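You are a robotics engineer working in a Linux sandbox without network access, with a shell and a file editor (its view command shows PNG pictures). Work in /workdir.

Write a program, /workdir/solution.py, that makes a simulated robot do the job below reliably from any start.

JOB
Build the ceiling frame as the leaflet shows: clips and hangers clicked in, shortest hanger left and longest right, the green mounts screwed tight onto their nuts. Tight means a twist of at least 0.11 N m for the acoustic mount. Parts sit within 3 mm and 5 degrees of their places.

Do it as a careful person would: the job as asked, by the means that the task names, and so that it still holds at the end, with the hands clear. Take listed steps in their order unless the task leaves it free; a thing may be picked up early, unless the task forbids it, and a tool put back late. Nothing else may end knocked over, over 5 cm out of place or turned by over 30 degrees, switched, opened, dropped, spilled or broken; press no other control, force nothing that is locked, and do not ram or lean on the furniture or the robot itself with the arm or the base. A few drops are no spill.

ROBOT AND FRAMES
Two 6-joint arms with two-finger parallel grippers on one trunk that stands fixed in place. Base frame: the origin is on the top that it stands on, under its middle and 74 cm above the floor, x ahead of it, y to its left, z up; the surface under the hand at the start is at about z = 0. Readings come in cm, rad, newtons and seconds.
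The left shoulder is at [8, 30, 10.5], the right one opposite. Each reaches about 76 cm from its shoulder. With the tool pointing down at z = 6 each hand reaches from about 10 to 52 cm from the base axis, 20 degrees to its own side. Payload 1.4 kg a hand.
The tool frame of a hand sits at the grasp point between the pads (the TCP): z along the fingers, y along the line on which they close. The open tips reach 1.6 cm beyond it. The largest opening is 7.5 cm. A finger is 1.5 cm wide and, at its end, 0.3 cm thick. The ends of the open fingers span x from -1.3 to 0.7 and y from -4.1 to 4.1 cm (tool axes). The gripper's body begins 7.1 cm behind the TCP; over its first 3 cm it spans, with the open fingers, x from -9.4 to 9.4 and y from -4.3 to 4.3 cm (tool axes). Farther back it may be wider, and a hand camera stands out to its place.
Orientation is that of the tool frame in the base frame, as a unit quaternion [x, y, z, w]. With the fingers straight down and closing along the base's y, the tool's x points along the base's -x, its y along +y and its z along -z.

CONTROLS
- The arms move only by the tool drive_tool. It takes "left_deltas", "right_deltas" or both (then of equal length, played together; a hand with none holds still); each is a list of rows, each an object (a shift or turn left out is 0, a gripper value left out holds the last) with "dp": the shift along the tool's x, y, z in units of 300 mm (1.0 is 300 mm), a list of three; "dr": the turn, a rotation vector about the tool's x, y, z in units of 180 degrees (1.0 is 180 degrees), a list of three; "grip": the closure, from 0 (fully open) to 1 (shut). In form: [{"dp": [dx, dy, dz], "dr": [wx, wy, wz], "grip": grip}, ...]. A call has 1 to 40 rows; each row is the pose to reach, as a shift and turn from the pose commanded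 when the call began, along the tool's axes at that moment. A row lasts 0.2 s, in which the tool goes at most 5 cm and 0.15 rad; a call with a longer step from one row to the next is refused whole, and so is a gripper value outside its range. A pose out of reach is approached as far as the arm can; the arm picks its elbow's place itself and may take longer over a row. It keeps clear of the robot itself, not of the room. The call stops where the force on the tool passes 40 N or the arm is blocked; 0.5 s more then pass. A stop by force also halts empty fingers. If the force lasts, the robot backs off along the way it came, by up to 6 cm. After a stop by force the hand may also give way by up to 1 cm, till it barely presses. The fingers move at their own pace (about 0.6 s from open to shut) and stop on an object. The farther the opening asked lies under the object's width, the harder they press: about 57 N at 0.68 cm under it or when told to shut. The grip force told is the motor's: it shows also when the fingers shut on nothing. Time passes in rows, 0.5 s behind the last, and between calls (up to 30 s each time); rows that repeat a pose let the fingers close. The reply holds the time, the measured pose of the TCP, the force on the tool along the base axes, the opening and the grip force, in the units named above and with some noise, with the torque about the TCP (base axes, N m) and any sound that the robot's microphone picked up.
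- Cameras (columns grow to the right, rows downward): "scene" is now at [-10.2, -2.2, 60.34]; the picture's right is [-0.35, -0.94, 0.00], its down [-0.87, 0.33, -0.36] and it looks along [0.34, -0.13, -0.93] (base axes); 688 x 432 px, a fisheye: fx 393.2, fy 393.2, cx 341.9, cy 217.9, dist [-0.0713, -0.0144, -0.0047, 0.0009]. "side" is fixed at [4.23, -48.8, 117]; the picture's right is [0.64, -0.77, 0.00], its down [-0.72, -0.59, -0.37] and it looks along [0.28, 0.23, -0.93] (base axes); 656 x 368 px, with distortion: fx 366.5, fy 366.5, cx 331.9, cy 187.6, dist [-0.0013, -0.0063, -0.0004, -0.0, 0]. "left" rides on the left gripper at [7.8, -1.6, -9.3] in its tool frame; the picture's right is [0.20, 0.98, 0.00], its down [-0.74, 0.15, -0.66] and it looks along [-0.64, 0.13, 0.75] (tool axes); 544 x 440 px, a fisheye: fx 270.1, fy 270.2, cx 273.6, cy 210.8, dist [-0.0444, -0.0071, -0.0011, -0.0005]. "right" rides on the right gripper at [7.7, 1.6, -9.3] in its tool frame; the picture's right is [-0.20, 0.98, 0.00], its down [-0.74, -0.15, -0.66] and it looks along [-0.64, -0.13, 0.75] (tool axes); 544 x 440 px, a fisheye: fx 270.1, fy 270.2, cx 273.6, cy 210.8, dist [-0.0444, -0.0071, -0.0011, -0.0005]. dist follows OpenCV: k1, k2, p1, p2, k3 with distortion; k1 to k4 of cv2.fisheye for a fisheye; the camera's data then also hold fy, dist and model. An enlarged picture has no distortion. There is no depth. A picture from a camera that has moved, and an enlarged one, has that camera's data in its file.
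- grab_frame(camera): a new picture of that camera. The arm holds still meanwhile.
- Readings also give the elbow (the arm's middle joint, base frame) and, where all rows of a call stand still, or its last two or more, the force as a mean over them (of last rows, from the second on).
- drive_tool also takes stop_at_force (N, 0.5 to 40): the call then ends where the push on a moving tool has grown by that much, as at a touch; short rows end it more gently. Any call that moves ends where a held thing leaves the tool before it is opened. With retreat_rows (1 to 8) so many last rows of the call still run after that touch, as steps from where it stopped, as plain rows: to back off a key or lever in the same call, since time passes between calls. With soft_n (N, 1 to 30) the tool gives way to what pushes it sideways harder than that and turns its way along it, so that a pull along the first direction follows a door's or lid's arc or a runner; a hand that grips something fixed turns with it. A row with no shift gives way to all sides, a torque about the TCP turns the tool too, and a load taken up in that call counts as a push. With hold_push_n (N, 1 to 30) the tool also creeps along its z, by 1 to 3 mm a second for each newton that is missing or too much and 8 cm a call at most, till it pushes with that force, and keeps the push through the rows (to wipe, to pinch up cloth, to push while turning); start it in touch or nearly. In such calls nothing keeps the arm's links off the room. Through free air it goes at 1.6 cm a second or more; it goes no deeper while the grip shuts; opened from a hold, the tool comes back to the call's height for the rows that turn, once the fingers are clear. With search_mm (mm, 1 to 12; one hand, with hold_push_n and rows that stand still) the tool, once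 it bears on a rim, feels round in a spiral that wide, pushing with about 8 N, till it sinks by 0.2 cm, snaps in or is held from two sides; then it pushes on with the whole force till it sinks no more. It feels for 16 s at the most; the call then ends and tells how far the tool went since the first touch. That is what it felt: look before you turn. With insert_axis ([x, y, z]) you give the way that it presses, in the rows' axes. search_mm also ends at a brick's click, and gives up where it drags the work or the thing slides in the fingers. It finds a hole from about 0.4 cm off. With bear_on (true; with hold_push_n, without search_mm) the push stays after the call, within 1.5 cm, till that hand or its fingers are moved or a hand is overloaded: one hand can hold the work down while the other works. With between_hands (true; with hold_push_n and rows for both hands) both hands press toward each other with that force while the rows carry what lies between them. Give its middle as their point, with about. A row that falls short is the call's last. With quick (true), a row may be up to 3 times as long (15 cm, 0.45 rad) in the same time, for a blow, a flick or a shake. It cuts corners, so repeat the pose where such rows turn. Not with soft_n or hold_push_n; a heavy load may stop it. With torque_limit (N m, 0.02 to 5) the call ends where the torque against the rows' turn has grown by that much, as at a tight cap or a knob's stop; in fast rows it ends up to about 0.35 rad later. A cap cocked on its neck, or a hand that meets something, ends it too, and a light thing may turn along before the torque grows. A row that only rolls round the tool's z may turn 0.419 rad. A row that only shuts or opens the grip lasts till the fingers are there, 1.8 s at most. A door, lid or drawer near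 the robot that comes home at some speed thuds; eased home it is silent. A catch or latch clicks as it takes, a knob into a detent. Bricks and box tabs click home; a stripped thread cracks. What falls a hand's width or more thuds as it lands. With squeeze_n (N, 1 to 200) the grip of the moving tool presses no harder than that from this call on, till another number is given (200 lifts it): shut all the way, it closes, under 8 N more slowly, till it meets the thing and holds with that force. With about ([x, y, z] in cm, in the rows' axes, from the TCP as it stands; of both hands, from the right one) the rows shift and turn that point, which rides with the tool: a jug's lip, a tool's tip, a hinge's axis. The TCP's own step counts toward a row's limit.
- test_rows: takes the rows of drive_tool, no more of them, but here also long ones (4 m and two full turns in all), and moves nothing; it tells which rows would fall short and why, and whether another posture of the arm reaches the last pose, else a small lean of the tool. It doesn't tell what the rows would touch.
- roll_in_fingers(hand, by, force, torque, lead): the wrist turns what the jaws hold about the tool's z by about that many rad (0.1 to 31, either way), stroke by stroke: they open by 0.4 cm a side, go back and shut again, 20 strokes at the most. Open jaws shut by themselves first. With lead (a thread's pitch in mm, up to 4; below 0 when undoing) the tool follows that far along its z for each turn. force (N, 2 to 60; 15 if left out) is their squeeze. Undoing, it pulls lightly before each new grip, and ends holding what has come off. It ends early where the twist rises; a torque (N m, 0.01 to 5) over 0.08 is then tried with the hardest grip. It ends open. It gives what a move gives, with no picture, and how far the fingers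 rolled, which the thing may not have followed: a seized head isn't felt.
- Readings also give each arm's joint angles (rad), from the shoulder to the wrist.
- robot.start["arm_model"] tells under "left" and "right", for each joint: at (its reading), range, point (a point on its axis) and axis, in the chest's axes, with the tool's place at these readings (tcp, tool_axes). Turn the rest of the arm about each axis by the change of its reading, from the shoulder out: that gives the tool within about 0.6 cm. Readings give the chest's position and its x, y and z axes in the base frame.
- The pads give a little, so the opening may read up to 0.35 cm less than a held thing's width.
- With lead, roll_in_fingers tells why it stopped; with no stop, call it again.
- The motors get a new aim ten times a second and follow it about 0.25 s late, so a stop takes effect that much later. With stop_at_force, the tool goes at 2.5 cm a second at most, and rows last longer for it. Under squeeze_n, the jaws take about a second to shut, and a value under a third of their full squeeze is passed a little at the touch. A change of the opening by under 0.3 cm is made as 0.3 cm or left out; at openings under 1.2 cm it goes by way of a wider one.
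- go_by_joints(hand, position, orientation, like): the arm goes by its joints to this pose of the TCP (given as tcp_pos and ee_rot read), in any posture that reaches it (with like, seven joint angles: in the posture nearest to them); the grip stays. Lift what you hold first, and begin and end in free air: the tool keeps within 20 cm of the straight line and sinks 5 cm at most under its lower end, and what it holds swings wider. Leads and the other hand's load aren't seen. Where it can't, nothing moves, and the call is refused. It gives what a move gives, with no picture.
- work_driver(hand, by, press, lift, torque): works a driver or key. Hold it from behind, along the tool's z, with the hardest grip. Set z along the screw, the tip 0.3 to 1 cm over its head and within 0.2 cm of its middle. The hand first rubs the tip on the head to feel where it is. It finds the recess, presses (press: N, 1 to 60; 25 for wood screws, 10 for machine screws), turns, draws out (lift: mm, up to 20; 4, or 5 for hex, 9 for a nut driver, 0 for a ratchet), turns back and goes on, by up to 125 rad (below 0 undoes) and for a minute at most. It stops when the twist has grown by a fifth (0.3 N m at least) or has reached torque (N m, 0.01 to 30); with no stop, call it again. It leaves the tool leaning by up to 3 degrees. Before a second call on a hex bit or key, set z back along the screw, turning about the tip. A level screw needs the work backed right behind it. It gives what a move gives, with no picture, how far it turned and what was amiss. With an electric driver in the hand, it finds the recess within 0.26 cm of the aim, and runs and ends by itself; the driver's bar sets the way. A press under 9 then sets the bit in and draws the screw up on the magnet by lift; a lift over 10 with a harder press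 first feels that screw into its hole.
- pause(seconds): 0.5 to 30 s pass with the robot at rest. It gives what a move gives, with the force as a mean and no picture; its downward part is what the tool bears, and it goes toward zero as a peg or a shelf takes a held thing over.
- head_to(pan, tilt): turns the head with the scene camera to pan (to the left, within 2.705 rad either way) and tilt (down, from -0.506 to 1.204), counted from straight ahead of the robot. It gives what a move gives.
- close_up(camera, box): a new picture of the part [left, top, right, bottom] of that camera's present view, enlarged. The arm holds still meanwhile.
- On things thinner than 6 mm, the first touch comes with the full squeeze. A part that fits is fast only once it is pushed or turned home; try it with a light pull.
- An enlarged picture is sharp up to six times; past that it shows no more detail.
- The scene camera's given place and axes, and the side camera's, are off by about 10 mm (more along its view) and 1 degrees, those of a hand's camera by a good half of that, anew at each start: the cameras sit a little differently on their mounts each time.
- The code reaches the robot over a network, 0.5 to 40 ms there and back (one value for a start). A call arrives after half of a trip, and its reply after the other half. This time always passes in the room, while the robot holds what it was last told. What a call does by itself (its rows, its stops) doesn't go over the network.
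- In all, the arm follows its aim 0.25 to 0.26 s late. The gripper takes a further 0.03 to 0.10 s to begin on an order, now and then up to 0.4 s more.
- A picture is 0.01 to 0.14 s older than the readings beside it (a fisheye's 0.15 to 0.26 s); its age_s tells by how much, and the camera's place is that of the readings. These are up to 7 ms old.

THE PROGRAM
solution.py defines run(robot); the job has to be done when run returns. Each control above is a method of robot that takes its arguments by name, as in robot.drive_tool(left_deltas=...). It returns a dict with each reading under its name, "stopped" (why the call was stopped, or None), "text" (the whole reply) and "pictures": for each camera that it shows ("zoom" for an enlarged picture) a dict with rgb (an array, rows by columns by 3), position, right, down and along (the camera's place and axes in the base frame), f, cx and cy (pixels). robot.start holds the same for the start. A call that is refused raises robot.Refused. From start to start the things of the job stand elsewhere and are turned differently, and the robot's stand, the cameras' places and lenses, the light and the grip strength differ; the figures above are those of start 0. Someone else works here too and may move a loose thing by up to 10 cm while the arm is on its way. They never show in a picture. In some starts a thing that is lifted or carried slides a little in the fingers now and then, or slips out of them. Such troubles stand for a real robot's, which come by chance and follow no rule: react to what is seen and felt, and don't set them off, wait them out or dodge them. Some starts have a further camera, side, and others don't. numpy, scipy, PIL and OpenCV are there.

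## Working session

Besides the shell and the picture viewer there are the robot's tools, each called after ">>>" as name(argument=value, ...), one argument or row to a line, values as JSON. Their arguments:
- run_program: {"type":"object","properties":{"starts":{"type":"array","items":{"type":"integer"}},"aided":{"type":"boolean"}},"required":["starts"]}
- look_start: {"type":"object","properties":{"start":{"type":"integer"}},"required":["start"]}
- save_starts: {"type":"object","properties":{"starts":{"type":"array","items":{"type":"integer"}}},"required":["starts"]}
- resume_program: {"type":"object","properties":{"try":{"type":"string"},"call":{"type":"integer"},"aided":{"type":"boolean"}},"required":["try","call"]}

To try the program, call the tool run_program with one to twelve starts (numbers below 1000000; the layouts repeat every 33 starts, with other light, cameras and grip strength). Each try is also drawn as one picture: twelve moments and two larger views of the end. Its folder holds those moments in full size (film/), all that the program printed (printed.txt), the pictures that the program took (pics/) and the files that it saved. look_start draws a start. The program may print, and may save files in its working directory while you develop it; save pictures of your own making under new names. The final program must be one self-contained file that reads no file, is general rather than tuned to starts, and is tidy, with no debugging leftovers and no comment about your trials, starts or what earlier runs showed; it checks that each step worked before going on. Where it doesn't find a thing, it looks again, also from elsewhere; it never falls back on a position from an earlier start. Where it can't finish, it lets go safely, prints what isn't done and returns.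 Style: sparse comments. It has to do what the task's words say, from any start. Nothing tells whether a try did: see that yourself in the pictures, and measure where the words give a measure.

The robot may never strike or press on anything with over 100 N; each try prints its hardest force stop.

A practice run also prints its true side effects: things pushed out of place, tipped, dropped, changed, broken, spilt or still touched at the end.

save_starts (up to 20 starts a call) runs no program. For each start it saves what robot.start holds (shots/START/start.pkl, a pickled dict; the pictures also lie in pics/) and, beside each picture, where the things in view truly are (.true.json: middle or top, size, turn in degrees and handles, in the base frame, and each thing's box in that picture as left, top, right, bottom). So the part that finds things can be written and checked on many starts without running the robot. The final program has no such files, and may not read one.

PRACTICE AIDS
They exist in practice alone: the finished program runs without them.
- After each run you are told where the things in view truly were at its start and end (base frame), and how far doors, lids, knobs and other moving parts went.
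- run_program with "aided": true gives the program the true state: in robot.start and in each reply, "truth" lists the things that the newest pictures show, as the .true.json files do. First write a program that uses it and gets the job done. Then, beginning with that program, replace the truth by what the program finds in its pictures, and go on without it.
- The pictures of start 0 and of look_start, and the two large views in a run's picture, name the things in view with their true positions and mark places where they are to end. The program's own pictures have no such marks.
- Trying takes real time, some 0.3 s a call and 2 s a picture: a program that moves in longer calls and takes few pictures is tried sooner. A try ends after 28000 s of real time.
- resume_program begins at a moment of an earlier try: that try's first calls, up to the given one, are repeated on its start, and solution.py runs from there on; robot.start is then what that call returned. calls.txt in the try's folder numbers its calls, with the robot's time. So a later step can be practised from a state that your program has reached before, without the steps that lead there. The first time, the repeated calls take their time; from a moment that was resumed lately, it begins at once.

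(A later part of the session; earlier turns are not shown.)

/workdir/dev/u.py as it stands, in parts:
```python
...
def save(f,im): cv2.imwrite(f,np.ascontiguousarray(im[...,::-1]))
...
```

View /workdir/runs/057_start555/film.png

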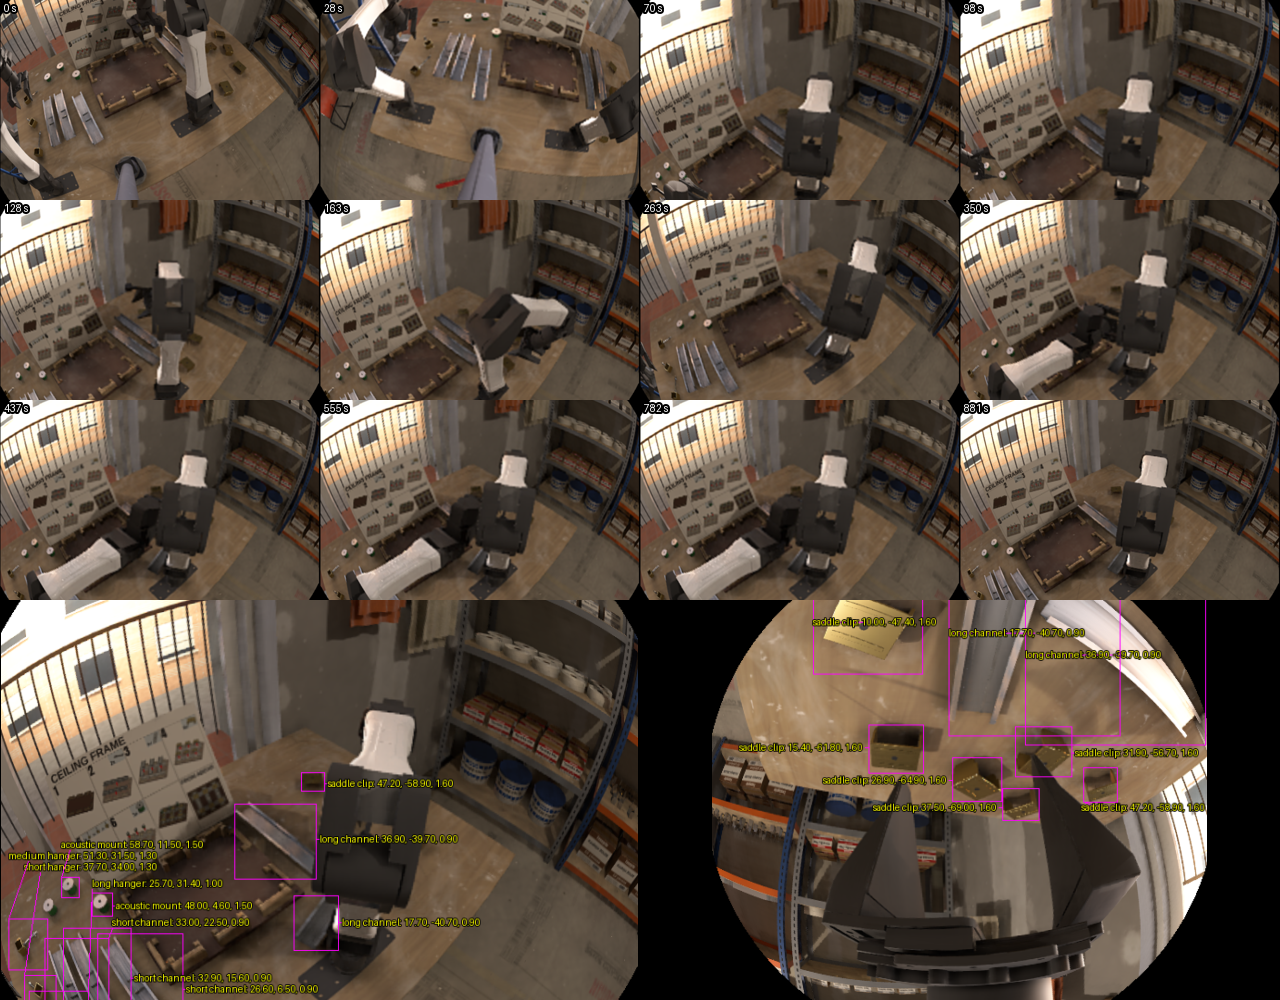

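```bash
cd /workdir; sed -n 787,1092p solution.py
```

```text
# ---------------------------------------------------------------- the robot

class Link:
    """Passes calls on to the robot and keeps its last readings."""

    def __init__(self, robot):
        self.robot = robot
        self.start = self.readings = robot.start
        self.snaps = 0

    def __call__(self, name, **arguments):
        try:
            reply = getattr(self.robot, name)(**arguments)
        except self.robot.Refused as refusal:
            raise Trouble(f'{name} was refused: {refusal}')
        if 'left_tcp_pos' in reply:
            self.readings = reply
        self.snaps += 'snap' in reply['text']
        return reply

    def picture(self, camera, points, least, most=170):
        """An enlarged picture that takes in points (camera frame), 2 * least to 2 * most pixels wide."""
        lens = self.start['pictures'][camera]
        points = np.array(points, float)
        off = np.linalg.norm(points[:, :2], axis=1, keepdims=True) + 1e-9
        angle = np.arctan2(off, points[:, 2:])
        size = np.array(lens['rgb'].shape[1::-1])
        uv = points[:, :2] / off * lens['f'] * angle * (1 - 0.05 * angle ** 2) + [lens['cx'], lens['cy']]
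        shown = ((uv > 0) & (uv < size)).all(1)
        uv = uv[shown] if shown.any() else uv.clip(0, size)
        low, high = uv.min(0), uv.max(0)
        half = int(np.clip((high - low).max() / 2 + 12, least, most))
        u, v = map(int, np.clip((low + high) / 2, half, size - half))
        reply = self('close_up', camera=camera, box=[u - half, v - half, u + half, v + half])
        return View(reply['pictures']['zoom'])


class Look:
    """A picture, with what is known of where its camera was and of what rides in front of it."""

    def __init__(self, view, calibration, reading, riders=()):
        self.view, self.calibration, self.reading = view, calibration, reading
        self.riders = list(riders)
        self.camera, self.cov = calibration.predict(reading)

    def cover(self, bodies):
        return self.riders + [(shape, inv(self.camera) @ pose, 0.1) for shape, pose in bodies]

    def sees(self, points, bodies=()):
        """Which points are in the picture and not covered."""
        Q = apply(inv(self.camera), points)
        free = (Q[:, 2] > 1) & self.view.inside(self.view.pixels(Q))
        for other, place, slack in self.cover(bodies):
            free[free] = ~other.hides(inv(place)[:3, 3], apply(inv(place), Q[free]), slack)
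        return free

    def greenness(self, points, bodies):
        """The share of green in a 3 cm square of the picture round each point."""
        red, green, blue = np.moveaxis(self.view.log, 2, 0)
        Q, seen, share = apply(inv(self.camera), points), self.sees(points, bodies), np.zeros(len(points))
        u, v = self.view.pixels(Q[seen]).astype(int).T
        share[seen] = cv2.blur(np.float32(green - np.maximum(red, blue) > 0.15),
                               (int(3 * self.view.f / Q[:, 2].mean()),) * 2)[v, u]
        return share

    def find(self, shape, pose, doubt, bodies=(), searches=1):
        prior = inv(self.camera) @ pose
        own = moved(self.cov, inv(prior))
        fit = self.view.locate(shape, prior, doubt + own, self.cover(bodies), searches)
        blame = own @ np.linalg.solve(doubt + own, untwist(inv(prior) @ fit.pose))
        fit.world = self.camera @ fit.pose @ twist(-blame)
        return fit

    def doubt_after(self, fit, doubt):
        own = moved(self.cov, inv(fit.pose))
        return np.linalg.inv(np.linalg.inv(doubt) + np.linalg.solve(np.eye(6) + fit.information @ own, fit.information))

    def learn(self, fit, pose, doubt):
        A = adjoint(inv(fit.pose))
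        information = np.linalg.solve(np.eye(6) + fit.information @ doubt, fit.information)
        self.calibration.add(self.reading, pose @ inv(fit.pose), A.T @ information @ A)
        self.camera, self.cov = self.calibration.predict(self.reading)

    def seen(self, fit):
        """The body's pose as this camera's arm has to aim at it."""
        return self.camera @ fit.pose


class Head:
    def __init__(self, link):
        self.link = link
        sigma = np.r_[1, 1, 1.5, np.full(3, DEG), np.full(3, 0.3), np.full(3, 0.2 * DEG)]
        self.calibration = Calibration(lambda v, given: twist(v[6:]) @ given @ twist(v[:6]),
                                       np.zeros(12), sigma, spread(0.05, 0.05))

    def look_at(self, x, y, half=150):
        tilt = min(1.2, np.arctan2(62, np.hypot(x + 8, y)))
        self.link('head_to', pan=float(np.arctan2(y, x + 8)), tilt=float(tilt))
        view = self.link.picture('scene', [[0, 0, 1]], half, half)
        self.look = Look(view, self.calibration, view.given)
        return self.look

    def zoom(self, points):
        view = self.link.picture('scene', apply(inv(self.look.camera), points), 40)
        return Look(view, self.calibration, view.given)


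class Arm:
    def __init__(self, link, name):
        self.link, self.name = link, name
        self.side = 1 if name == 'left' else -1
        self.base = shift(6, 30 * self.side)
        self.mount = inv(self.read_tool()) @ camera_pose(link.start['pictures'][name])
        self.held = None
        self.ready = False
        self.failed = []
        # base shift and tilt, joint offsets, joint sag per N m, camera shift and turn
        mean = np.r_[0, 0, 0, np.r_[0, -0.6, 0, np.zeros(6), 0, 0.05, 0, 0.5, 1.0, 0] * DEG, np.zeros(6)]
        sigma = np.r_[1.5, 1.5, 0.6, np.r_[0.6, 0.6, 1.5, np.full(6, 2.2), 0.01, 0.06, 0.1, 0.3, 0.5, 0.5] * DEG,
                      0.45, 0.45, 0.9, np.full(3, 0.5 * DEG)]
        self.calibration = Calibration(self.camera_model, mean, sigma, spread(0.12, 0.25))

    def read(self, what):
        return self.link.readings[f'{self.name}_{what}']

    def read_tool(self):
        T = shift(*self.read('tcp_pos'))
        T[:3, :3] = Rotation.from_quat(self.read('ee_rot')).as_matrix()
        return T

    def q(self):
        return joints(self.base, self.read_tool())

    def frames(self, q, values=None):
        """Where the links truly are at the read angles q."""
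        v = self.calibration.values if values is None else values
        return chain(self.base @ twist(v[:6]), q + v[6:12] + v[12:18] * gravity_torques(q))

    def camera_model(self, values, q):
        return self.frames(q, values)[-1] @ self.mount @ twist(values[18:])

    def tool(self):
        return self.frames(self.q())[-1]

    def eye(self):
        """The camera's true pose in the tool frame."""
        return self.mount @ twist(self.calibration.values[18:])

    def solve(self, tool):
        """The read angles at which the tool truly has this pose."""
        v = self.calibration.values
        q = joints(self.base @ twist(v[:6]), tool) - v[6:12]
        return q - v[12:18] * gravity_torques(q)

    def reluctance(self, tools):
        """A price on tool poses like those in which something has gone wrong."""
        return sum(2.0 * (np.abs(tools - tool) < [0.15, 0.15, 0.15, 1.5]).all((-1, -2)) for tool in self.failed)

    def drive(self, poses, opening=None, origin=None, **options):
        """Plays read poses as rows, counted from origin or else from where the tool is read to be."""
        origin = self.read_tool() if origin is None else origin
        for first in range(0, len(poses), 40):
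            steps = untwist(inv(origin) @ poses[first:first + 40])
            rows = [{'dp': (x[:3] / 30).tolist(), 'dr': (x[3:] / np.pi).tolist()} for x in steps]
            if opening is not None:
                rows[0]['grip'] = float(np.clip(1 - opening / 7.5, 0, 1))
            reply = self.link('drive_tool', **{f'{self.name}_deltas': rows}, **options)
            if self.held and self.read('grip_width') < 0.2:
                raise Lost(self.release())
            if reply['stopped']:
                break
            origin = poses[first:first + 40][-1]
        return reply

    def follow(self, path, step=4.0, opening=None, **options):
        """Moves through read joint angles, step cm a row at most."""
        poses = chain(self.base, between(path, 0.01))[-1]
        distance, angle = gap(poses[:-1], poses[1:])
        run = np.r_[0, np.cumsum(np.maximum(distance / step, angle / min(7.0, 2.5 * step)))]
        marks = np.linspace(0, run[-1], int(run[-1]) + 2)[1:]
        marks = np.r_[marks[:-1], marks[-1] - 0.3 * marks[0], marks[-1]] if run[-1] > 1 else marks
        q = np.stack([np.interp(marks, run, column) for column in between(path, 0.01).T], 1)
        return self.drive(chain(self.base, q)[-1], opening, **options)

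    def go(self, tool, step=1.5, opening=None, **options):
        """Goes straight toward a true pose."""
        here, aim = self.read_tool(), chain(self.base, self.solve(tool))[-1]
        distance, angle = gap(here, aim)
        rows = int(max(distance / step, angle / (3 * step))) + 1
        fractions = np.r_[np.arange(1, rows + 1) / rows, 1]
        return self.drive(here @ twist(np.outer(fractions, untwist(inv(here) @ aim))), opening, **options)

    def reach(self, tool, step=1.5, within=0.1):
        """Goes to a true pose and corrects what the soft joints leave; tells whether it got there."""
        for _ in range(4):
            reply = self.go(tool, step)
            if self.ease() or reply['stopped'] or 'leant on' in reply['text']:
                raise Blocked(f'the {self.name} hand has met something')
            off = np.linalg.norm((self.tool() - tool)[:3, 3] * (1, 1, 0.5))
            if off < within or 'out of reach' in reply['text']:
                break
        return off < within + 0.15

    def trace(self, tools, opening=None, **options):
        """Plays true poses as rows."""
        return self.drive(chain(self.base, self.solve(np.array(tools)))[-1], opening, **options)

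    def push(self, q, before, after):
        """Changes the downward force of the tool, which rests at q, by straining the soft joints."""
        frames = chain(self.base, q)
        levers = [T[:3, 'xyz'.index(axis)] @ np.cross(frames[6][:3, 3] - T[:3, 3], (0, 0, -0.01))
                  for T, axis in zip(frames, JOINT_AXES)]
        forces = np.r_[np.linspace(before, after, int(abs(after - before) / 2) + 2), after]
        poses = chain(self.base, q + np.outer(forces, levers / STIFFNESS))[-1]
        return self.drive(poses[1:], origin=poses[0])

    def ease(self):
        """Takes back a push or pull that the tool is left with; tells whether there was one."""
        force = self.read('wrist_force')[2]
        if abs(force) > 7:
            self.push(self.q(), force, 0)
        return abs(force) > 7

    def feel_down(self, most):
        """Lowers the tool till it no longer follows, and eases off."""
        top, lag = self.read('tcp_pos')[2], 0
        while lag < 0.7 and top - self.read('tcp_pos')[2] < most:
            before = self.read_tool()
            self.drive(np.array([shift(z=-0.3) @ before] * 2))
            sunk = before[2, 3] - self.read('tcp_pos')[2]
            lag = lag + 0.3 - sunk if sunk < 0.15 else 0
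        if lag >= 0.7:
            self.drive(np.array([shift(z=lag) @ self.read_tool()] * 2))

    def feel_round(self, goal):
        """Feels for a hole, pushing straight down."""
        self.drive(np.array([self.read_tool()] * 2), hold_push_n=8, search_mm=4, insert_axis=(-goal[2, :3]).tolist())
        self.ease()

    def held_off(self, goal):
        """How far the held part is from where it would be with the tool at goal."""
        return ((self.tool() - goal) @ self.held.in_hand)[:3, 3]

    def release(self):
        part, self.held = self.held, None
        part.pose, part.in_hand = self.tool() @ part.in_hand, None
        return part

    def grip(self, opening, **options):
        self.drive(np.array([self.read_tool()] * 2), opening, **options)
        return self.read('grip_width')

    def look(self, points, least=100):
        """A picture of points, given as the arm would aim at them."""
        view = self.link.picture(self.name, apply(inv(self.tool() @ self.eye()), points), least, 200)
        riders = [(finger_shape(self.read('grip_width')), inv(self.eye()), 0.08),
                  (Shape([box(-9.4, 1, -6, 6, -9, -6.3)]), inv(self.eye()), 0)]
        return Look(view, self.calibration, joints(self.base, view.given @ inv(self.mount)), riders)

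    def has_in_view(self, part):
        camera = self.tool() @ self.eye()
        x, y, z = apply(inv(camera), part.corners()).T
        sight = camera[:3, 3] - part.middle()
        steep = np.linalg.norm(sight) < 1.5 * sight[2]
        return steep and ((np.abs(x) < 0.9 * z) & (y > -0.8 * z) & (y < 0.15 * z)).all()

    def find_fingers(self, earlier):
        """Measures the camera's place on the hand; it counts once two pictures agree."""
        view = self.link.picture(self.name, apply(inv(self.mount), [(0, 4, 2), (0, -4, 2), (0, 0, -2)]), 110)
        prior = spread((0.45, 0.45, 0.9), 0.5)
        fit = view.locate(finger_shape(self.read('grip_width')), inv(self.mount), moved(prior, self.mount), (), 4)
        if fit.score > 0.3:
            for other in earlier:
                if gap(fit.pose, other)[0] < 0.08:
                    A = adjoint(inv(fit.pose))
                    mean = (untwist(inv(fit.pose @ self.mount)) + untwist(inv(other @ self.mount))) / 2
                    self.calibration.fix(slice(18, 24), mean, np.linalg.inv(prior) + A.T @ fit.information @ A)
                    return True
            earlier.append(fit.pose)
        return False

    def balls(self, q, opening, held=None):
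        """Middles and radii of balls that fill the arm from its elbow on, and what it holds."""
        frames = self.frames(q)
        hand = hand_balls(opening, self.side)
        if held:
            hand = np.vstack([hand, held.balls_in_hand()])
        middles = [apply(frames[2], np.linspace(0, LINKS[2][:3, 3], 5)), apply(frames[4], [(0, 0, 0), (-6, 0, 0)]),
                   apply(frames[-1], hand[:, :3])]
        return np.concatenate(middles, -2), np.r_[np.full(6, 4.5), 3.8, hand[:, 3]]

    def silhouette(self):
        frames = self.frames(self.q())
        solids = Shape([cylinder(6, 0, 16, 8)]).placed(self.base)
        for i, length in ((1, 26.4), (2, 25.2), (3, 7.4), (5, 17)):
            solids += Shape([cylinder(5.5, -4, length + 2, 8)]).placed(frames[i])
        return Shape(solids + Shape([box(0, 10, -3.5, 3.5, -14, -8)]).placed(frames[6]))


def between(path, step):
    pieces = [np.linspace(a, b, int(np.abs(b - a).max() / step) + 2)[1:] for a, b in zip(path[:-1], path[1:])]
    return np.vstack([path[0]] + pieces)


# ---------------------------------------------------------------- what is where
```

```bash
cd /workdir; sed -n 1627,1878p solution.py
```

```text
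# ---------------------------------------------------------------- finding things and getting about

class Worker:
    def __init__(self, robot):
        self.link = Link(robot)
        self.head = Head(self.link)
        self.arms = [Arm(self.link, name) for name in ('left', 'right')]
        self.table = Table()
        self.random = np.random.default_rng(0)
        self.watched = self.aim_of_head = self.before = None

    def other(self, arm):
        return self.arms[self.arms[0] is arm]

    def withdraw(self, arm):
        """Backs the hand off: upward or, with empty fingers, along them if that is clearer."""
        ways = [(4, 0), (3, 0.5), (2, 0.5)] + ([] if arm.held else [(3, 1.5), (2, 3), (0.3, 4)])
        tools = np.array([[shift(z=up * t) @ arm.tool() @ shift(z=-back * t) for t in (0.2, 0.5, 1)]
                          for up, back in ways])
        q = arm.solve(tools)
        room = clearance(arm, q, self.table.obstacles(), arm.read('grip_width'), arm.held).sum(1)
        spare = np.minimum(room_in_joints(q), (q[..., 2] - 0.35) / 4).min(1)
        arm.go(tools[(room + 50 * np.minimum(spare, 0)).argmax(), -1], step=1.0)

    def travel(self, arm, goal, opening=None):
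        obstacles = self.table.obstacles(arm=self.other(arm))
        widest = max(arm.read('grip_width'), opening or 0)
        if clearance(arm, arm.q(), obstacles, widest, arm.held) < 0.4:
            self.withdraw(arm)
        for _ in range(3):
            path = route(arm, goal, obstacles, widest, self.random)
            if path is None:
                self.withdraw(arm)
            elif stopped := arm.follow(path, opening=opening)['stopped']:
                raise Trouble(f'the {arm.name} arm was stopped: {stopped}')
            elif gap(arm.read_tool(), chain(arm.base, goal)[-1])[0] < 2.0:
                return
        raise Trouble(f'the {arm.name} arm does not get through')

    def tucked(self, arm):
        """Folded up over the table, in line with the head's sight where parts may lie beyond."""
        outward = self.table.jig is not None and arm.side * self.table.jig[1, 3] > -12
        return np.array([(1.0 if outward else 0.3) * arm.side, -0.3, 1.8, 1.3, 0, 0])

    def park(self, arm):
        if np.abs(arm.q() - self.tucked(arm)).max() > 0.1:
            self.travel(arm, self.tucked(arm))

    def park_both(self):
        for arm in self.arms:
            self.park(arm)

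    def arm_bodies(self):
        return [(arm.silhouette(), np.eye(4)) for arm in self.arms]

    def find_jig(self):
        table = self.table
        for arm in self.arms:
            arm.follow([arm.q(), self.tucked(arm)])
        for y in (0, 25, -25, 45, -45):
            look = self.head.look_at(36, y, 200)
            scan = Scan(look.view, look.camera, (10, 65, y - 55, y + 55))
            for _, spot in scan.best(JIG, np.arange(-30, 31, 2) * DEG, 2):
                fit = look.find(JIG, spot, spread((1.5, 1.5, 0.02), (0.05, 0.05, 2)), self.arm_bodies(), 3)
                if fit.score > 0.45 and fit.count > 400:
                    table.jig = flat(*fit.world[:2, 3], heading(fit.world))
                    look.learn(fit, table.jig, FIXED)
                    look = self.head.look_at(table.jig[0, 3] + 25, table.jig[1, 3], 200)
                    self.learn_from_jig(look, self.arm_bodies())
                    behind = table.jig @ shift(17.2) @ turn('y', 32 * DEG)
                    table.leaflet = look.find(LEAFLET, behind, spread((0.5, 2, 0.5), 1.5), self.arm_bodies(), 4).world
                    return
        raise Trouble('the jig is not to be seen')

    def learn_from_jig(self, look, bodies=(), searches=1):
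        fit = look.find(self.table.frame, self.table.jig, FIXED, bodies, searches)
        good = fit.score > 0.36 and fit.count > 150 and fit.surprise < 8
        if good:
            look.learn(fit, self.table.jig, FIXED)
        return fit if good else None

    def viewpoints(self, arm, aim, near, far, swing=15, along=(0, 0, -1)):
        """Joint angles from which the hand camera sees aim past the fingers; those that look along first."""
        yaw, out, aside, roll = self.random.uniform((-swing, -50, -30, -115), (swing, 15, 30, 115), (1500, 4)).T * DEG
        bearing = np.arctan2(*(aim - arm.base[:3, 3])[1::-1])
        tools = turn('z', bearing + yaw) @ turn('y', out) @ turn('x', aside) @ turn('z', roll) @ DOWN
        cameras = tools @ arm.mount @ turn('x', 10 * DEG)
        tools[:, :3, 3] = aim - cameras[:, :3, 2] * self.random.uniform(near, far, (1500, 1)) - cameras[:, :3, 3]
        q = arm.solve(tools)
        good = (room_in_joints(q) > 0.12) & (q[:, 2] > 0.4) & (tools[:, 2, 3] > 8) & (cameras[:, 2, 2] < -0.5)
        q = q[good][np.argsort(-cameras[good, :3, 2] @ along)]
        return q[clearance(arm, q, self.table.obstacles(arm=self.other(arm)), 7.5) > 4] if len(q) else q

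    def view(self, aim, near, far, along=(0, 0, -1)):
        """Takes a hand to where its camera looks at aim; returns the arm, or None if neither gets there."""
        nearer_first = sorted(self.arms, key=lambda arm: -arm.side * aim[1])
        for (swing, farther), arm in itertools.product(((15, 0), (150, 6)), nearer_first):
            self.park(self.other(arm))
            q = self.viewpoints(arm, aim, near, far + farther, swing, along)[:20]
            if len(q):
                self.calibrate(arm)
                way = np.abs(q - arm.q()).sum(1)
                self.travel(arm, q[(way + 9 * (way < 0.7)).argmin()], 7.5)
                return arm

    def calibrate(self, arm):
        """Finds the hand camera's place from the fingers, and the arm's errors from views of the jig."""
        if arm.ready:
            return
        near = np.clip(apply(inv(self.table.jig), [arm.base[:3, 3]]), (0, -7, 2), (0, 7, 2))
        q = self.viewpoints(arm, apply(self.table.jig, near)[0], 24, 40)
        apart = np.abs(q - np.median(q, 0)).sum(1)
        apart, views, eyes = apart.max() - apart + 9, 0, []
        for _ in range(10):
            goal = q[apart.argmax()]
            apart = np.minimum(apart, np.abs(q - goal).sum(1))
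            self.travel(arm, goal, 6.0)
            if eyes is not None:
                eyes = None if arm.find_fingers(eyes) else eyes
            look = arm.look(apply(self.table.jig, JIG.starts))
            views += self.learn_from_jig(look, searches=4 if views < 3 else 2) is not None
            if views >= 5 and eyes is None:
                arm.ready = True
                return
        raise Trouble(f'the {arm.name} hand camera does not find its bearings')

    def missing(self):
        """The kinds of which fewer parts are known than the frame needs."""
        needed = [kind for step in STEPS for kind, _ in step]
        known = [part.kind for part in self.table.loose + self.table.fitted]
        return [kind for kind in dict.fromkeys(needed)
                if sum(k in kind.family for k in known) < sum(k in kind.family for k in needed)]

    def search(self, candidates, closer, arms=()):
        """Adds the missing parts among the candidates that a closer picture bears out."""
        table = self.table
        for first in candidates[:24]:
            if first.kind in self.missing() and not any(overlap(first, known) for known in table.loose):
                rivals = [part for part in candidates if part.kind in first.kind.family
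                          and np.linalg.norm(part.middle() - first.middle()) < 2.5][:4]
                look = closer(first.middle() + (first.corners() - first.middle()) * 1.3)
                fits = [(fit.score, part) for part in rivals
                        if (fit := recognise(look, part, [*arms, *table.bodies()], 0.3, 0.04))]
                for part in best_first(fits)[:1]:
                    if not any(overlap(part, known) for known in table.loose):
                        table.loose.append(part)

    def confirm(self):
        """Looks with the hand cameras at the parts that are vaguely known, and forgets what is not there."""
        table = self.table
        while vague := [part for part in table.loose if part.vague]:
            first = max(vague, key=lambda part: part.middle()[1])
            far = 24 if first.kind in CHANNELS else 18
            for _ in range(2):
                arm = self.view(first.middle(), far, far + 10)
                for part in vague if arm else ():
                    if part.vague and (part is first or arm.has_in_view(part)):
                        fit = recognise(arm.look(part.corners(), 50), part, table.bodies(but=part), 0.6)
                        part.vague = not (fit and table.has_room_for(part))
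                if not first.vague:
                    break
            else:
                table.loose.remove(first)

    def watch(self, part):
        """Takes a picture of the way that a part is to go, against which it shows up should it fall."""
        if part is not self.watched:
            self.park_both()
            self.watched, self.aim_of_head = part, (part.middle()[:2] + self.table.jig[:2, 3]) / 2
            self.before = self.head.look_at(*self.aim_of_head, 200)

    def examine(self, part, spot):
        """Looks at a spot from three sides; returns how well it shows the part, any way up, and in which pose."""
        size = part.kind.shape.radius
        corners = spot + (0.7 * size + 3) * np.array(list(itertools.product(SIDES, SIDES, (0.5, -0.5))))
        self.park_both()
        self.head.look_at(*spot[:2])
        looks = [self.head.zoom(corners)]
        looks[0].riders = looks[0].cover(self.arm_bodies())
        for side in SIDES:
            if arm := self.view(spot, 20 + size, 30 + size, (0.1, 0.35 * side, -0.93)):
                looks.append(arm.look(corners, 70))
        for look in looks:
            if fit := self.learn_from_jig(look):
                look.camera, look.cov = self.table.jig @ inv(fit.pose), spread(0.06, 0.1)
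        return find_fallen(looks[::-1], part.kind, spot, self.table.bodies(), self.random)

    def search_spots(self, part, spots, least):
        """Takes a missing part to be at that of the spots which shows it best."""
        best = least, None
        for spot in spots:
            if best[0] < 0.35:
                score, pose = self.examine(part, spot)
                if score > best[0] and self.table.has_room_for(Part(part.kind, None, pose)):
                    best = score, pose
        if best[1] is not None:
            part.settle(best[1])
            part.lost = part.vague = False
            self.table.loose.append(part)

    def search_by_clutter(self, hunt):
        self.search_spots(hunt.part, hunt.strays(self.table), 0.25)

    def search_by_change(self, hunt):
        part, spots = hunt.part, []
        if part is self.watched:
            self.park_both()
            after = self.head.look_at(*self.aim_of_head, 200)
            spots = changed_spots(self.before, after, self.table, part, self.arm_bodies())
        self.search_spots(part, [*spots[:1], part.middle(), *spots[1:3]], 0.25)

    def search_by_hand(self, hunt):
        table = self.table
        aim, on_jig = hunt.next_aim()
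        if on_jig:
            self.search_spots(hunt.part, [aim], 0.3)
        elif arm := self.view(aim, 24, 36):
            look = arm.look([aim], 150)
            hunt.rule_out(look, table.bodies(), 42, 0.15)
            self.search(spot_parts(look, table, self.missing(), table.bodies(), hunt.part is not None, aim),
                        lambda points: arm.look(points, 50))
            self.confirm()

    def search_by_head(self, hunt):
        table, (x, y) = self.table, self.table.jig[:2, 3]
        tiles = [(x - 8, y)] + [(u, y + v) for v in (22, 48, -22, -48) for u in (18, 50)]
        if hunt.part:
            near = hunt.part.middle()[:2]
            tiles = [near] + sorted(tiles, key=lambda tile: np.linalg.norm(tile - near))
        self.park_both()
        for tile in tiles:
            if self.missing():
                look, arms = self.head.look_at(*tile), self.arm_bodies()
                if len(self.head.calibration.poses) < 6:
                    self.learn_from_jig(look, arms)
                hunt.rule_out(look, arms + table.bodies(), 100, 0.3)
                self.search(spot_parts(look, table, self.missing(), arms + table.bodies(), hunt.part is not None),
                            self.head.zoom, arms)
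        self.confirm()

    def survey(self, lost=None):
        """Looks over the table for all missing parts, or for a lost one from its last place outward."""
        hunt, by_hand = Hunt(self.table, lost), [self.search_by_hand, self.search_by_clutter]
        searches = [self.search_by_head, *by_hand[:1] * 29]
        if lost:
            searches = [self.search_by_change, *by_hand * 3, self.search_by_head, *by_hand[::-1] * 5] * 3
        for search in searches:
            if lost.kind in self.missing() if lost else self.missing():
                attempt(search, hunt)


# ---------------------------------------------------------------- handling
```

```bash
cd /workdir; ls runs/057_start555/pics/*.png | xargs -n1 basename | sed 's/_zoom.png//' | tail -32 | tr '\n' ' '; python3 - <<'E'
from PIL import Image, ImageDraw
import glob,os
fs=sorted(glob.glob('runs/057_start555/pics/*_zoom.png'))[-24:]
W,H=300,300
m=Image.new('RGB',(W*6,H*4))
for i,f in enumerate(fs):
    im=Image.open(f).convert('RGB'); im.thumbnail((W,H))
    ImageDraw.Draw(im).text((4,4),os.path.basename(f)[:3],fill=(255,0,0))
    m.paste(im,((i%6)*W,(i//6)*H))
m.save('out/f555.png')
E
cat dev/build.py; cat dev/debug.py
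```

```text
136 137 138 139 142 143 145 148 151 154 162 164 165 168 170 173 175 179 182 196 198 201 203 204 206 209 212 214 217 220 234 242 import glob,sys
def source(): return '\n\n'.join(open(f).read() for f in sorted(glob.glob('/workdir/src/*.py')))
if __name__=='__main__':
    s=source()
    for f in sys.argv[1:]: s+='\n\n'+open(f).read()
    open('/workdir/solution.py','w').write(s); print(len(s.splitlines()),'lines')
# ---- development hooks (never part of the final program)
import pickle, sys, time, traceback
np.set_printoptions(precision=2, suppress=True, linewidth=200)
LOG = open('log.txt', 'w'); FITS = []; META = {}; STATE = {'n': 0, 'clock': 0, 'truth': None}
_print = print
def log(*a):
    _print('%4d %6.1f' % (STATE['n'], STATE['clock']), *a, file=LOG); LOG.flush()
def deg(x): return np.r_[x[:3], x[3:] / DEG]
def name_of(shape):
    for k in [LONG, SHORT, CLIP, MOUNT] + HANGERS:
        if k.shape is shape: return k.name
    return 'leaflet' if shape is LEAFLET else 'frame' if len(shape.solids) > 30 else 'other%d' % len(shape.solids)
_call = Link.__call__
def call(self, name, **k):
    STATE['n'] += 1
    r = _call(self, name, **k); STATE['clock'] = r.get('clock', STATE['clock'])
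    if 'truth' in r: STATE['truth'] = r['truth']
    if name not in ('close_up', 'head_to', 'pause'):
        h = k.get('hand') or ('left' if 'left_deltas' in k else 'right'); opts = {a: b for a, b in k.items() if 'deltas' not in a}
        extra = [l for l in r['text'].split('\n') if l.strip() and not l.startswith(('clock', 'left_', 'right_', 'chest', 'head', 'truth')) and 'joints allow' not in l and not (l.startswith('stops so far') and len(l) < 20)]
        log(' .', name[:5], h[0], len(k.get(h + '_deltas', ())), opts or '', np.array(r[h + '_tcp_pos']), 'F', np.array(r[h + '_wrist_force']), 'M', np.array(r[h + '_wrist_torque']), 'w', r[h + '_grip_width'], r[h + '_finger_force'], ' | '.join(extra)[:400])
    return r
Link.__call__ = call
_picture = Link.picture
def picture(self, camera, *a, **k):
    v = _picture(self, camera, *a, **k); v.n = STATE['n']; v.cam = camera
    cv2.imwrite('p%d.jpg' % v.n, v.rgb[..., ::-1], [1, 97]); META[v.n] = (v.f, v.centre, v.given); return v
Link.picture = picture
_locate = View.locate
def locate(self, shape, prior, cov, cover=(), searches=2):
    f = _locate(self, shape, prior, cov, cover, searches); who = sys._getframe(2).f_code.co_name
    if who != 'spot_parts':
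        log(' fit', self.cam, 'pic', self.n, name_of(shape), 's %.2f %.2f n %d p %.0f sur %.1f' % (f.score, f.plain, f.count, f.proof, f.surprise), deg(untwist(inv(prior) @ f.pose)))
        FITS.append((self.n, name_of(shape), f.score, self.outline(shape, f.pose, cover, 3)[1].astype('f2'), prior, cov, f.pose, f.information, [(c[0].solids if len(c[0].solids) < 30 else len(c[0].solids), c[1], c[2]) for c in cover] if self.cam != 'scene' else None))
    return f
View.locate = locate
def traced(cls, *names):
    for n in names:
        def wrap(fn, n=n):
            def g(self, *a, **k):
                log('>', n, *[getattr(x, 'name', None) or getattr(getattr(x, 'kind', None), 'name', '') for x in a])
                try: return fn(self, *a, **k)
                except Trouble as e: log('! trouble in', n, e); raise
            return g
        if hasattr(cls, n): setattr(cls, n, wrap(getattr(cls, n)))
traced(Worker, 'find_jig', 'survey', 'search_by_hand', 'search_by_head')
def dump(w=None):
    pickle.dump(FITS, open('fits.pkl', 'wb')); pickle.dump(META, open('meta.pkl', 'wb'))

traced(Builder, 'pick', 'put_down', 'fit', 'screw_down')
def describe(hop):
    if hop is None: return 'none'
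    T = hop.pose @ hop.grasp.pose; P = hop.part.pose @ hop.grasp.pose
    return '%s %s %s lean %.0f to %s lean %.0f w %.1f%s %s cost %.1f' % (hop.part.kind.name, hop.arm.name, hop.part.middle().round(1), np.arccos(-P[2, 2].clip(-1, 1)) / DEG, T[:3, 3].round(1), np.arccos(-T[2, 2].clip(-1, 1)) / DEG, hop.grasp.width, ' rough' * hop.grasp.rough, 'PLACE' if hop.place is not None else 'spot', hop.cost)
def print(*a, **k):
    log('PRINT', *a); _print('%d:' % STATE['n'], *a, **k)
_advance = Builder.advance
def advance(self):
    self.link('pause', seconds=0.5); checkpoint(self); _advance(self)
Builder.advance = advance
_survey = Worker.survey
def survey(self, *a):
    _survey(self, *a); log('KNOWN', ' '.join('%s(%.0f,%.0f)' % (p.kind.name[0] + p.kind.name.split()[-1][:2], *p.middle()[:2]) for p in self.table.loose), 'missing', [k.name for k in self.missing()])
Worker.survey = survey
_run = run
def run(robot):
    t0 = time.time()
    try: _run(robot)
    except Exception: _print('\n'.join(l[:160] for l in traceback.format_exc(limit=-4).split('\n') if '~~' not in l and '^^' not in l))
    finally: dump(); _print('real %.0f s, cpu %.0f s' % (time.time() - t0, time.process_time()))
KINDS = [LONG, SHORT, CLIP, MOUNT] + HANGERS
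def shared(w):
    return [w.link, JIG] + KINDS + [r for k in KINDS for r in k.rests] + [p for s in STEPS for _, p in s] + [w.head.calibration.model] + w.arms + [Part, Table, Shape, Hop, Grasp, JIG.telltale] + [r for k in KINDS for r in k.all_rests[len(k.rests):]]
def checkpoint(w, **more):
    S = shared(w)
    class P(pickle.Pickler):
        def persistent_id(self, o): return next((i for i, x in enumerate(S) if x is o), None)
    cal = lambda c: {k: v for k, v in c.__dict__.items() if k != 'model'}
    with open('cp_%d.pkl' % STATE['n'], 'wb') as f:
        P(f).dump(dict(table=w.table, head=cal(w.head.calibration), arms=[({k: v for k, v in a.__dict__.items() if k != 'calibration'}, cal(a.calibration)) for a in w.arms], more=more, lenses={k: {**v, 'rgb': v['rgb'].shape} for k, v in w.link.start['pictures'].items()}))
def restore(robot, folder, n):
    class R:
        start = pickle.load(open('/workdir/shots/0/start.pkl', 'rb')); Refused = robot.Refused
    w = Builder(R); S = shared(w)
    class U(pickle.Unpickler):
        def persistent_load(self, i): return S[i]
    d = U(open('/workdir/runs/%s/cp_%d.pkl' % (folder, n), 'rb')).load()
    w.table = d['table']; w.table.reshape(); w.head.calibration.__dict__.update(d['head'])
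    for a, (own, cal) in zip(w.arms, d['arms']): a.__dict__.update(own); a.calibration.__dict__.update(cal)
    w.link.robot = robot; w.link.start = {'pictures': {k: {**v, 'rgb': np.zeros(v['rgb']) if isinstance(v['rgb'], tuple) else v['rgb']} for k, v in d['lenses'].items()}}; STATE['n'] = n
    w.link.readings = robot.start
    return w, d['more']
def truth_of(name):
    return [(t['centre'], t.get('yaw'), t.get('tilt')) for t in STATE['truth'] or [] if name in t['name']]
def pack(look):
    v = look.view
    return dict(rgb=v.rgb, f=v.f, centre=v.centre, given=v.given, camera=look.camera, cov=look.cov, riders=[(r[0].solids, r[1], r[2]) for r in look.riders])
_find_fallen = find_fallen
def find_fallen(looks, kind, around, bodies, random):
    w = sys._getframe(1).f_locals['self']; checkpoint(w); View.locate = _locate
    try: score, pose = _find_fallen(looks, kind, around, bodies, random)
    finally: View.locate = locate
    back = inv(w.table.jig); mid = apply(pose, [kind.shape.middle])[0]
    truth = [(apply(back, [t['centre']])[0].round(0).tolist(), t['tilt']) for t in STATE['truth'] or [] if kind.name.split()[-1] in t['name'] and np.linalg.norm(t['centre'] - around) < 12]
    log('EXAM', kind.name, 'around', apply(back, [around])[0].round(0), 'score %.2f' % score, 'at', apply(back, [mid])[0].round(1), 'tilt %.0f' % (np.arccos(pose[2, 2].clip(-1, 1)) / DEG), truth)
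    pickle.dump(dict(kind=kind.name, around=around, score=score, pose=pose, looks=[pack(l) for l in looks], before=[], after=[]), open('drop_%d.pkl' % STATE['n'], 'wb'))
    return score, pose
traced(Worker, 'search_by_change')

def logged(owner, name, tag, text):
    fn = owner[name] if isinstance(owner, dict) else getattr(owner, name)
    def g(*a, **k):
        try: r = fn(*a, **k)
        except Trouble:
            if name == 'screw_down': log(tag, text(None, *a))
            raise
        log(tag, text(r, *a)); return r
    owner.__setitem__(name, g) if isinstance(owner, dict) else setattr(owner, name, g)
logged(globals(), 'next_hop', 'HOP', lambda r, *a: describe(r))
logged(globals(), 'snatch', 'HOP', lambda r, *a: 'snatch ' + describe(r))
logged(globals(), 'spot_aside', 'HOP', lambda r, t, arm, rnd: 'aside %s tilt %.0f' % (r[0][:3, 3], np.arccos(r[0][2, 2].clip(-1, 1)) / DEG))
logged(globals(), 'changed_spots', 'CHANGES', lambda r, *a: [s.round(0).tolist() for s in r[:4]])
logged(Hunt, 'strays', 'STRAY', lambda r, *a: r)
logged(Builder, 'aim', 'AIM', lambda r, w, arm, place: '%s %s' % ((arm.tool() @ arm.held.in_hand - r @ arm.held.in_hand)[:3, 3], untwist(arm.tool() @ inv(r))[3:] / DEG))
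logged(Builder, 'find_on_rod', 'MOUNT', lambda r, w, arm, part: '%s height %.2f place z %.1f' % (arm.name, r[1], part.place[2, 3]))
logged(Builder, 'screw_down', 'TURNED', lambda r, w, part: '%d %s' % (part.turned, part.fast))

def attempt(action, *arguments):
    try: action(*arguments)
    except Trouble as trouble: print('Setback:', trouble)
    except (ValueError, IndexError, cv2.error): print('BUG', '\n'.join(l[:160] for l in traceback.format_exc(limit=-3).split('\n') if '~~' not in l and '^^' not in l))
```

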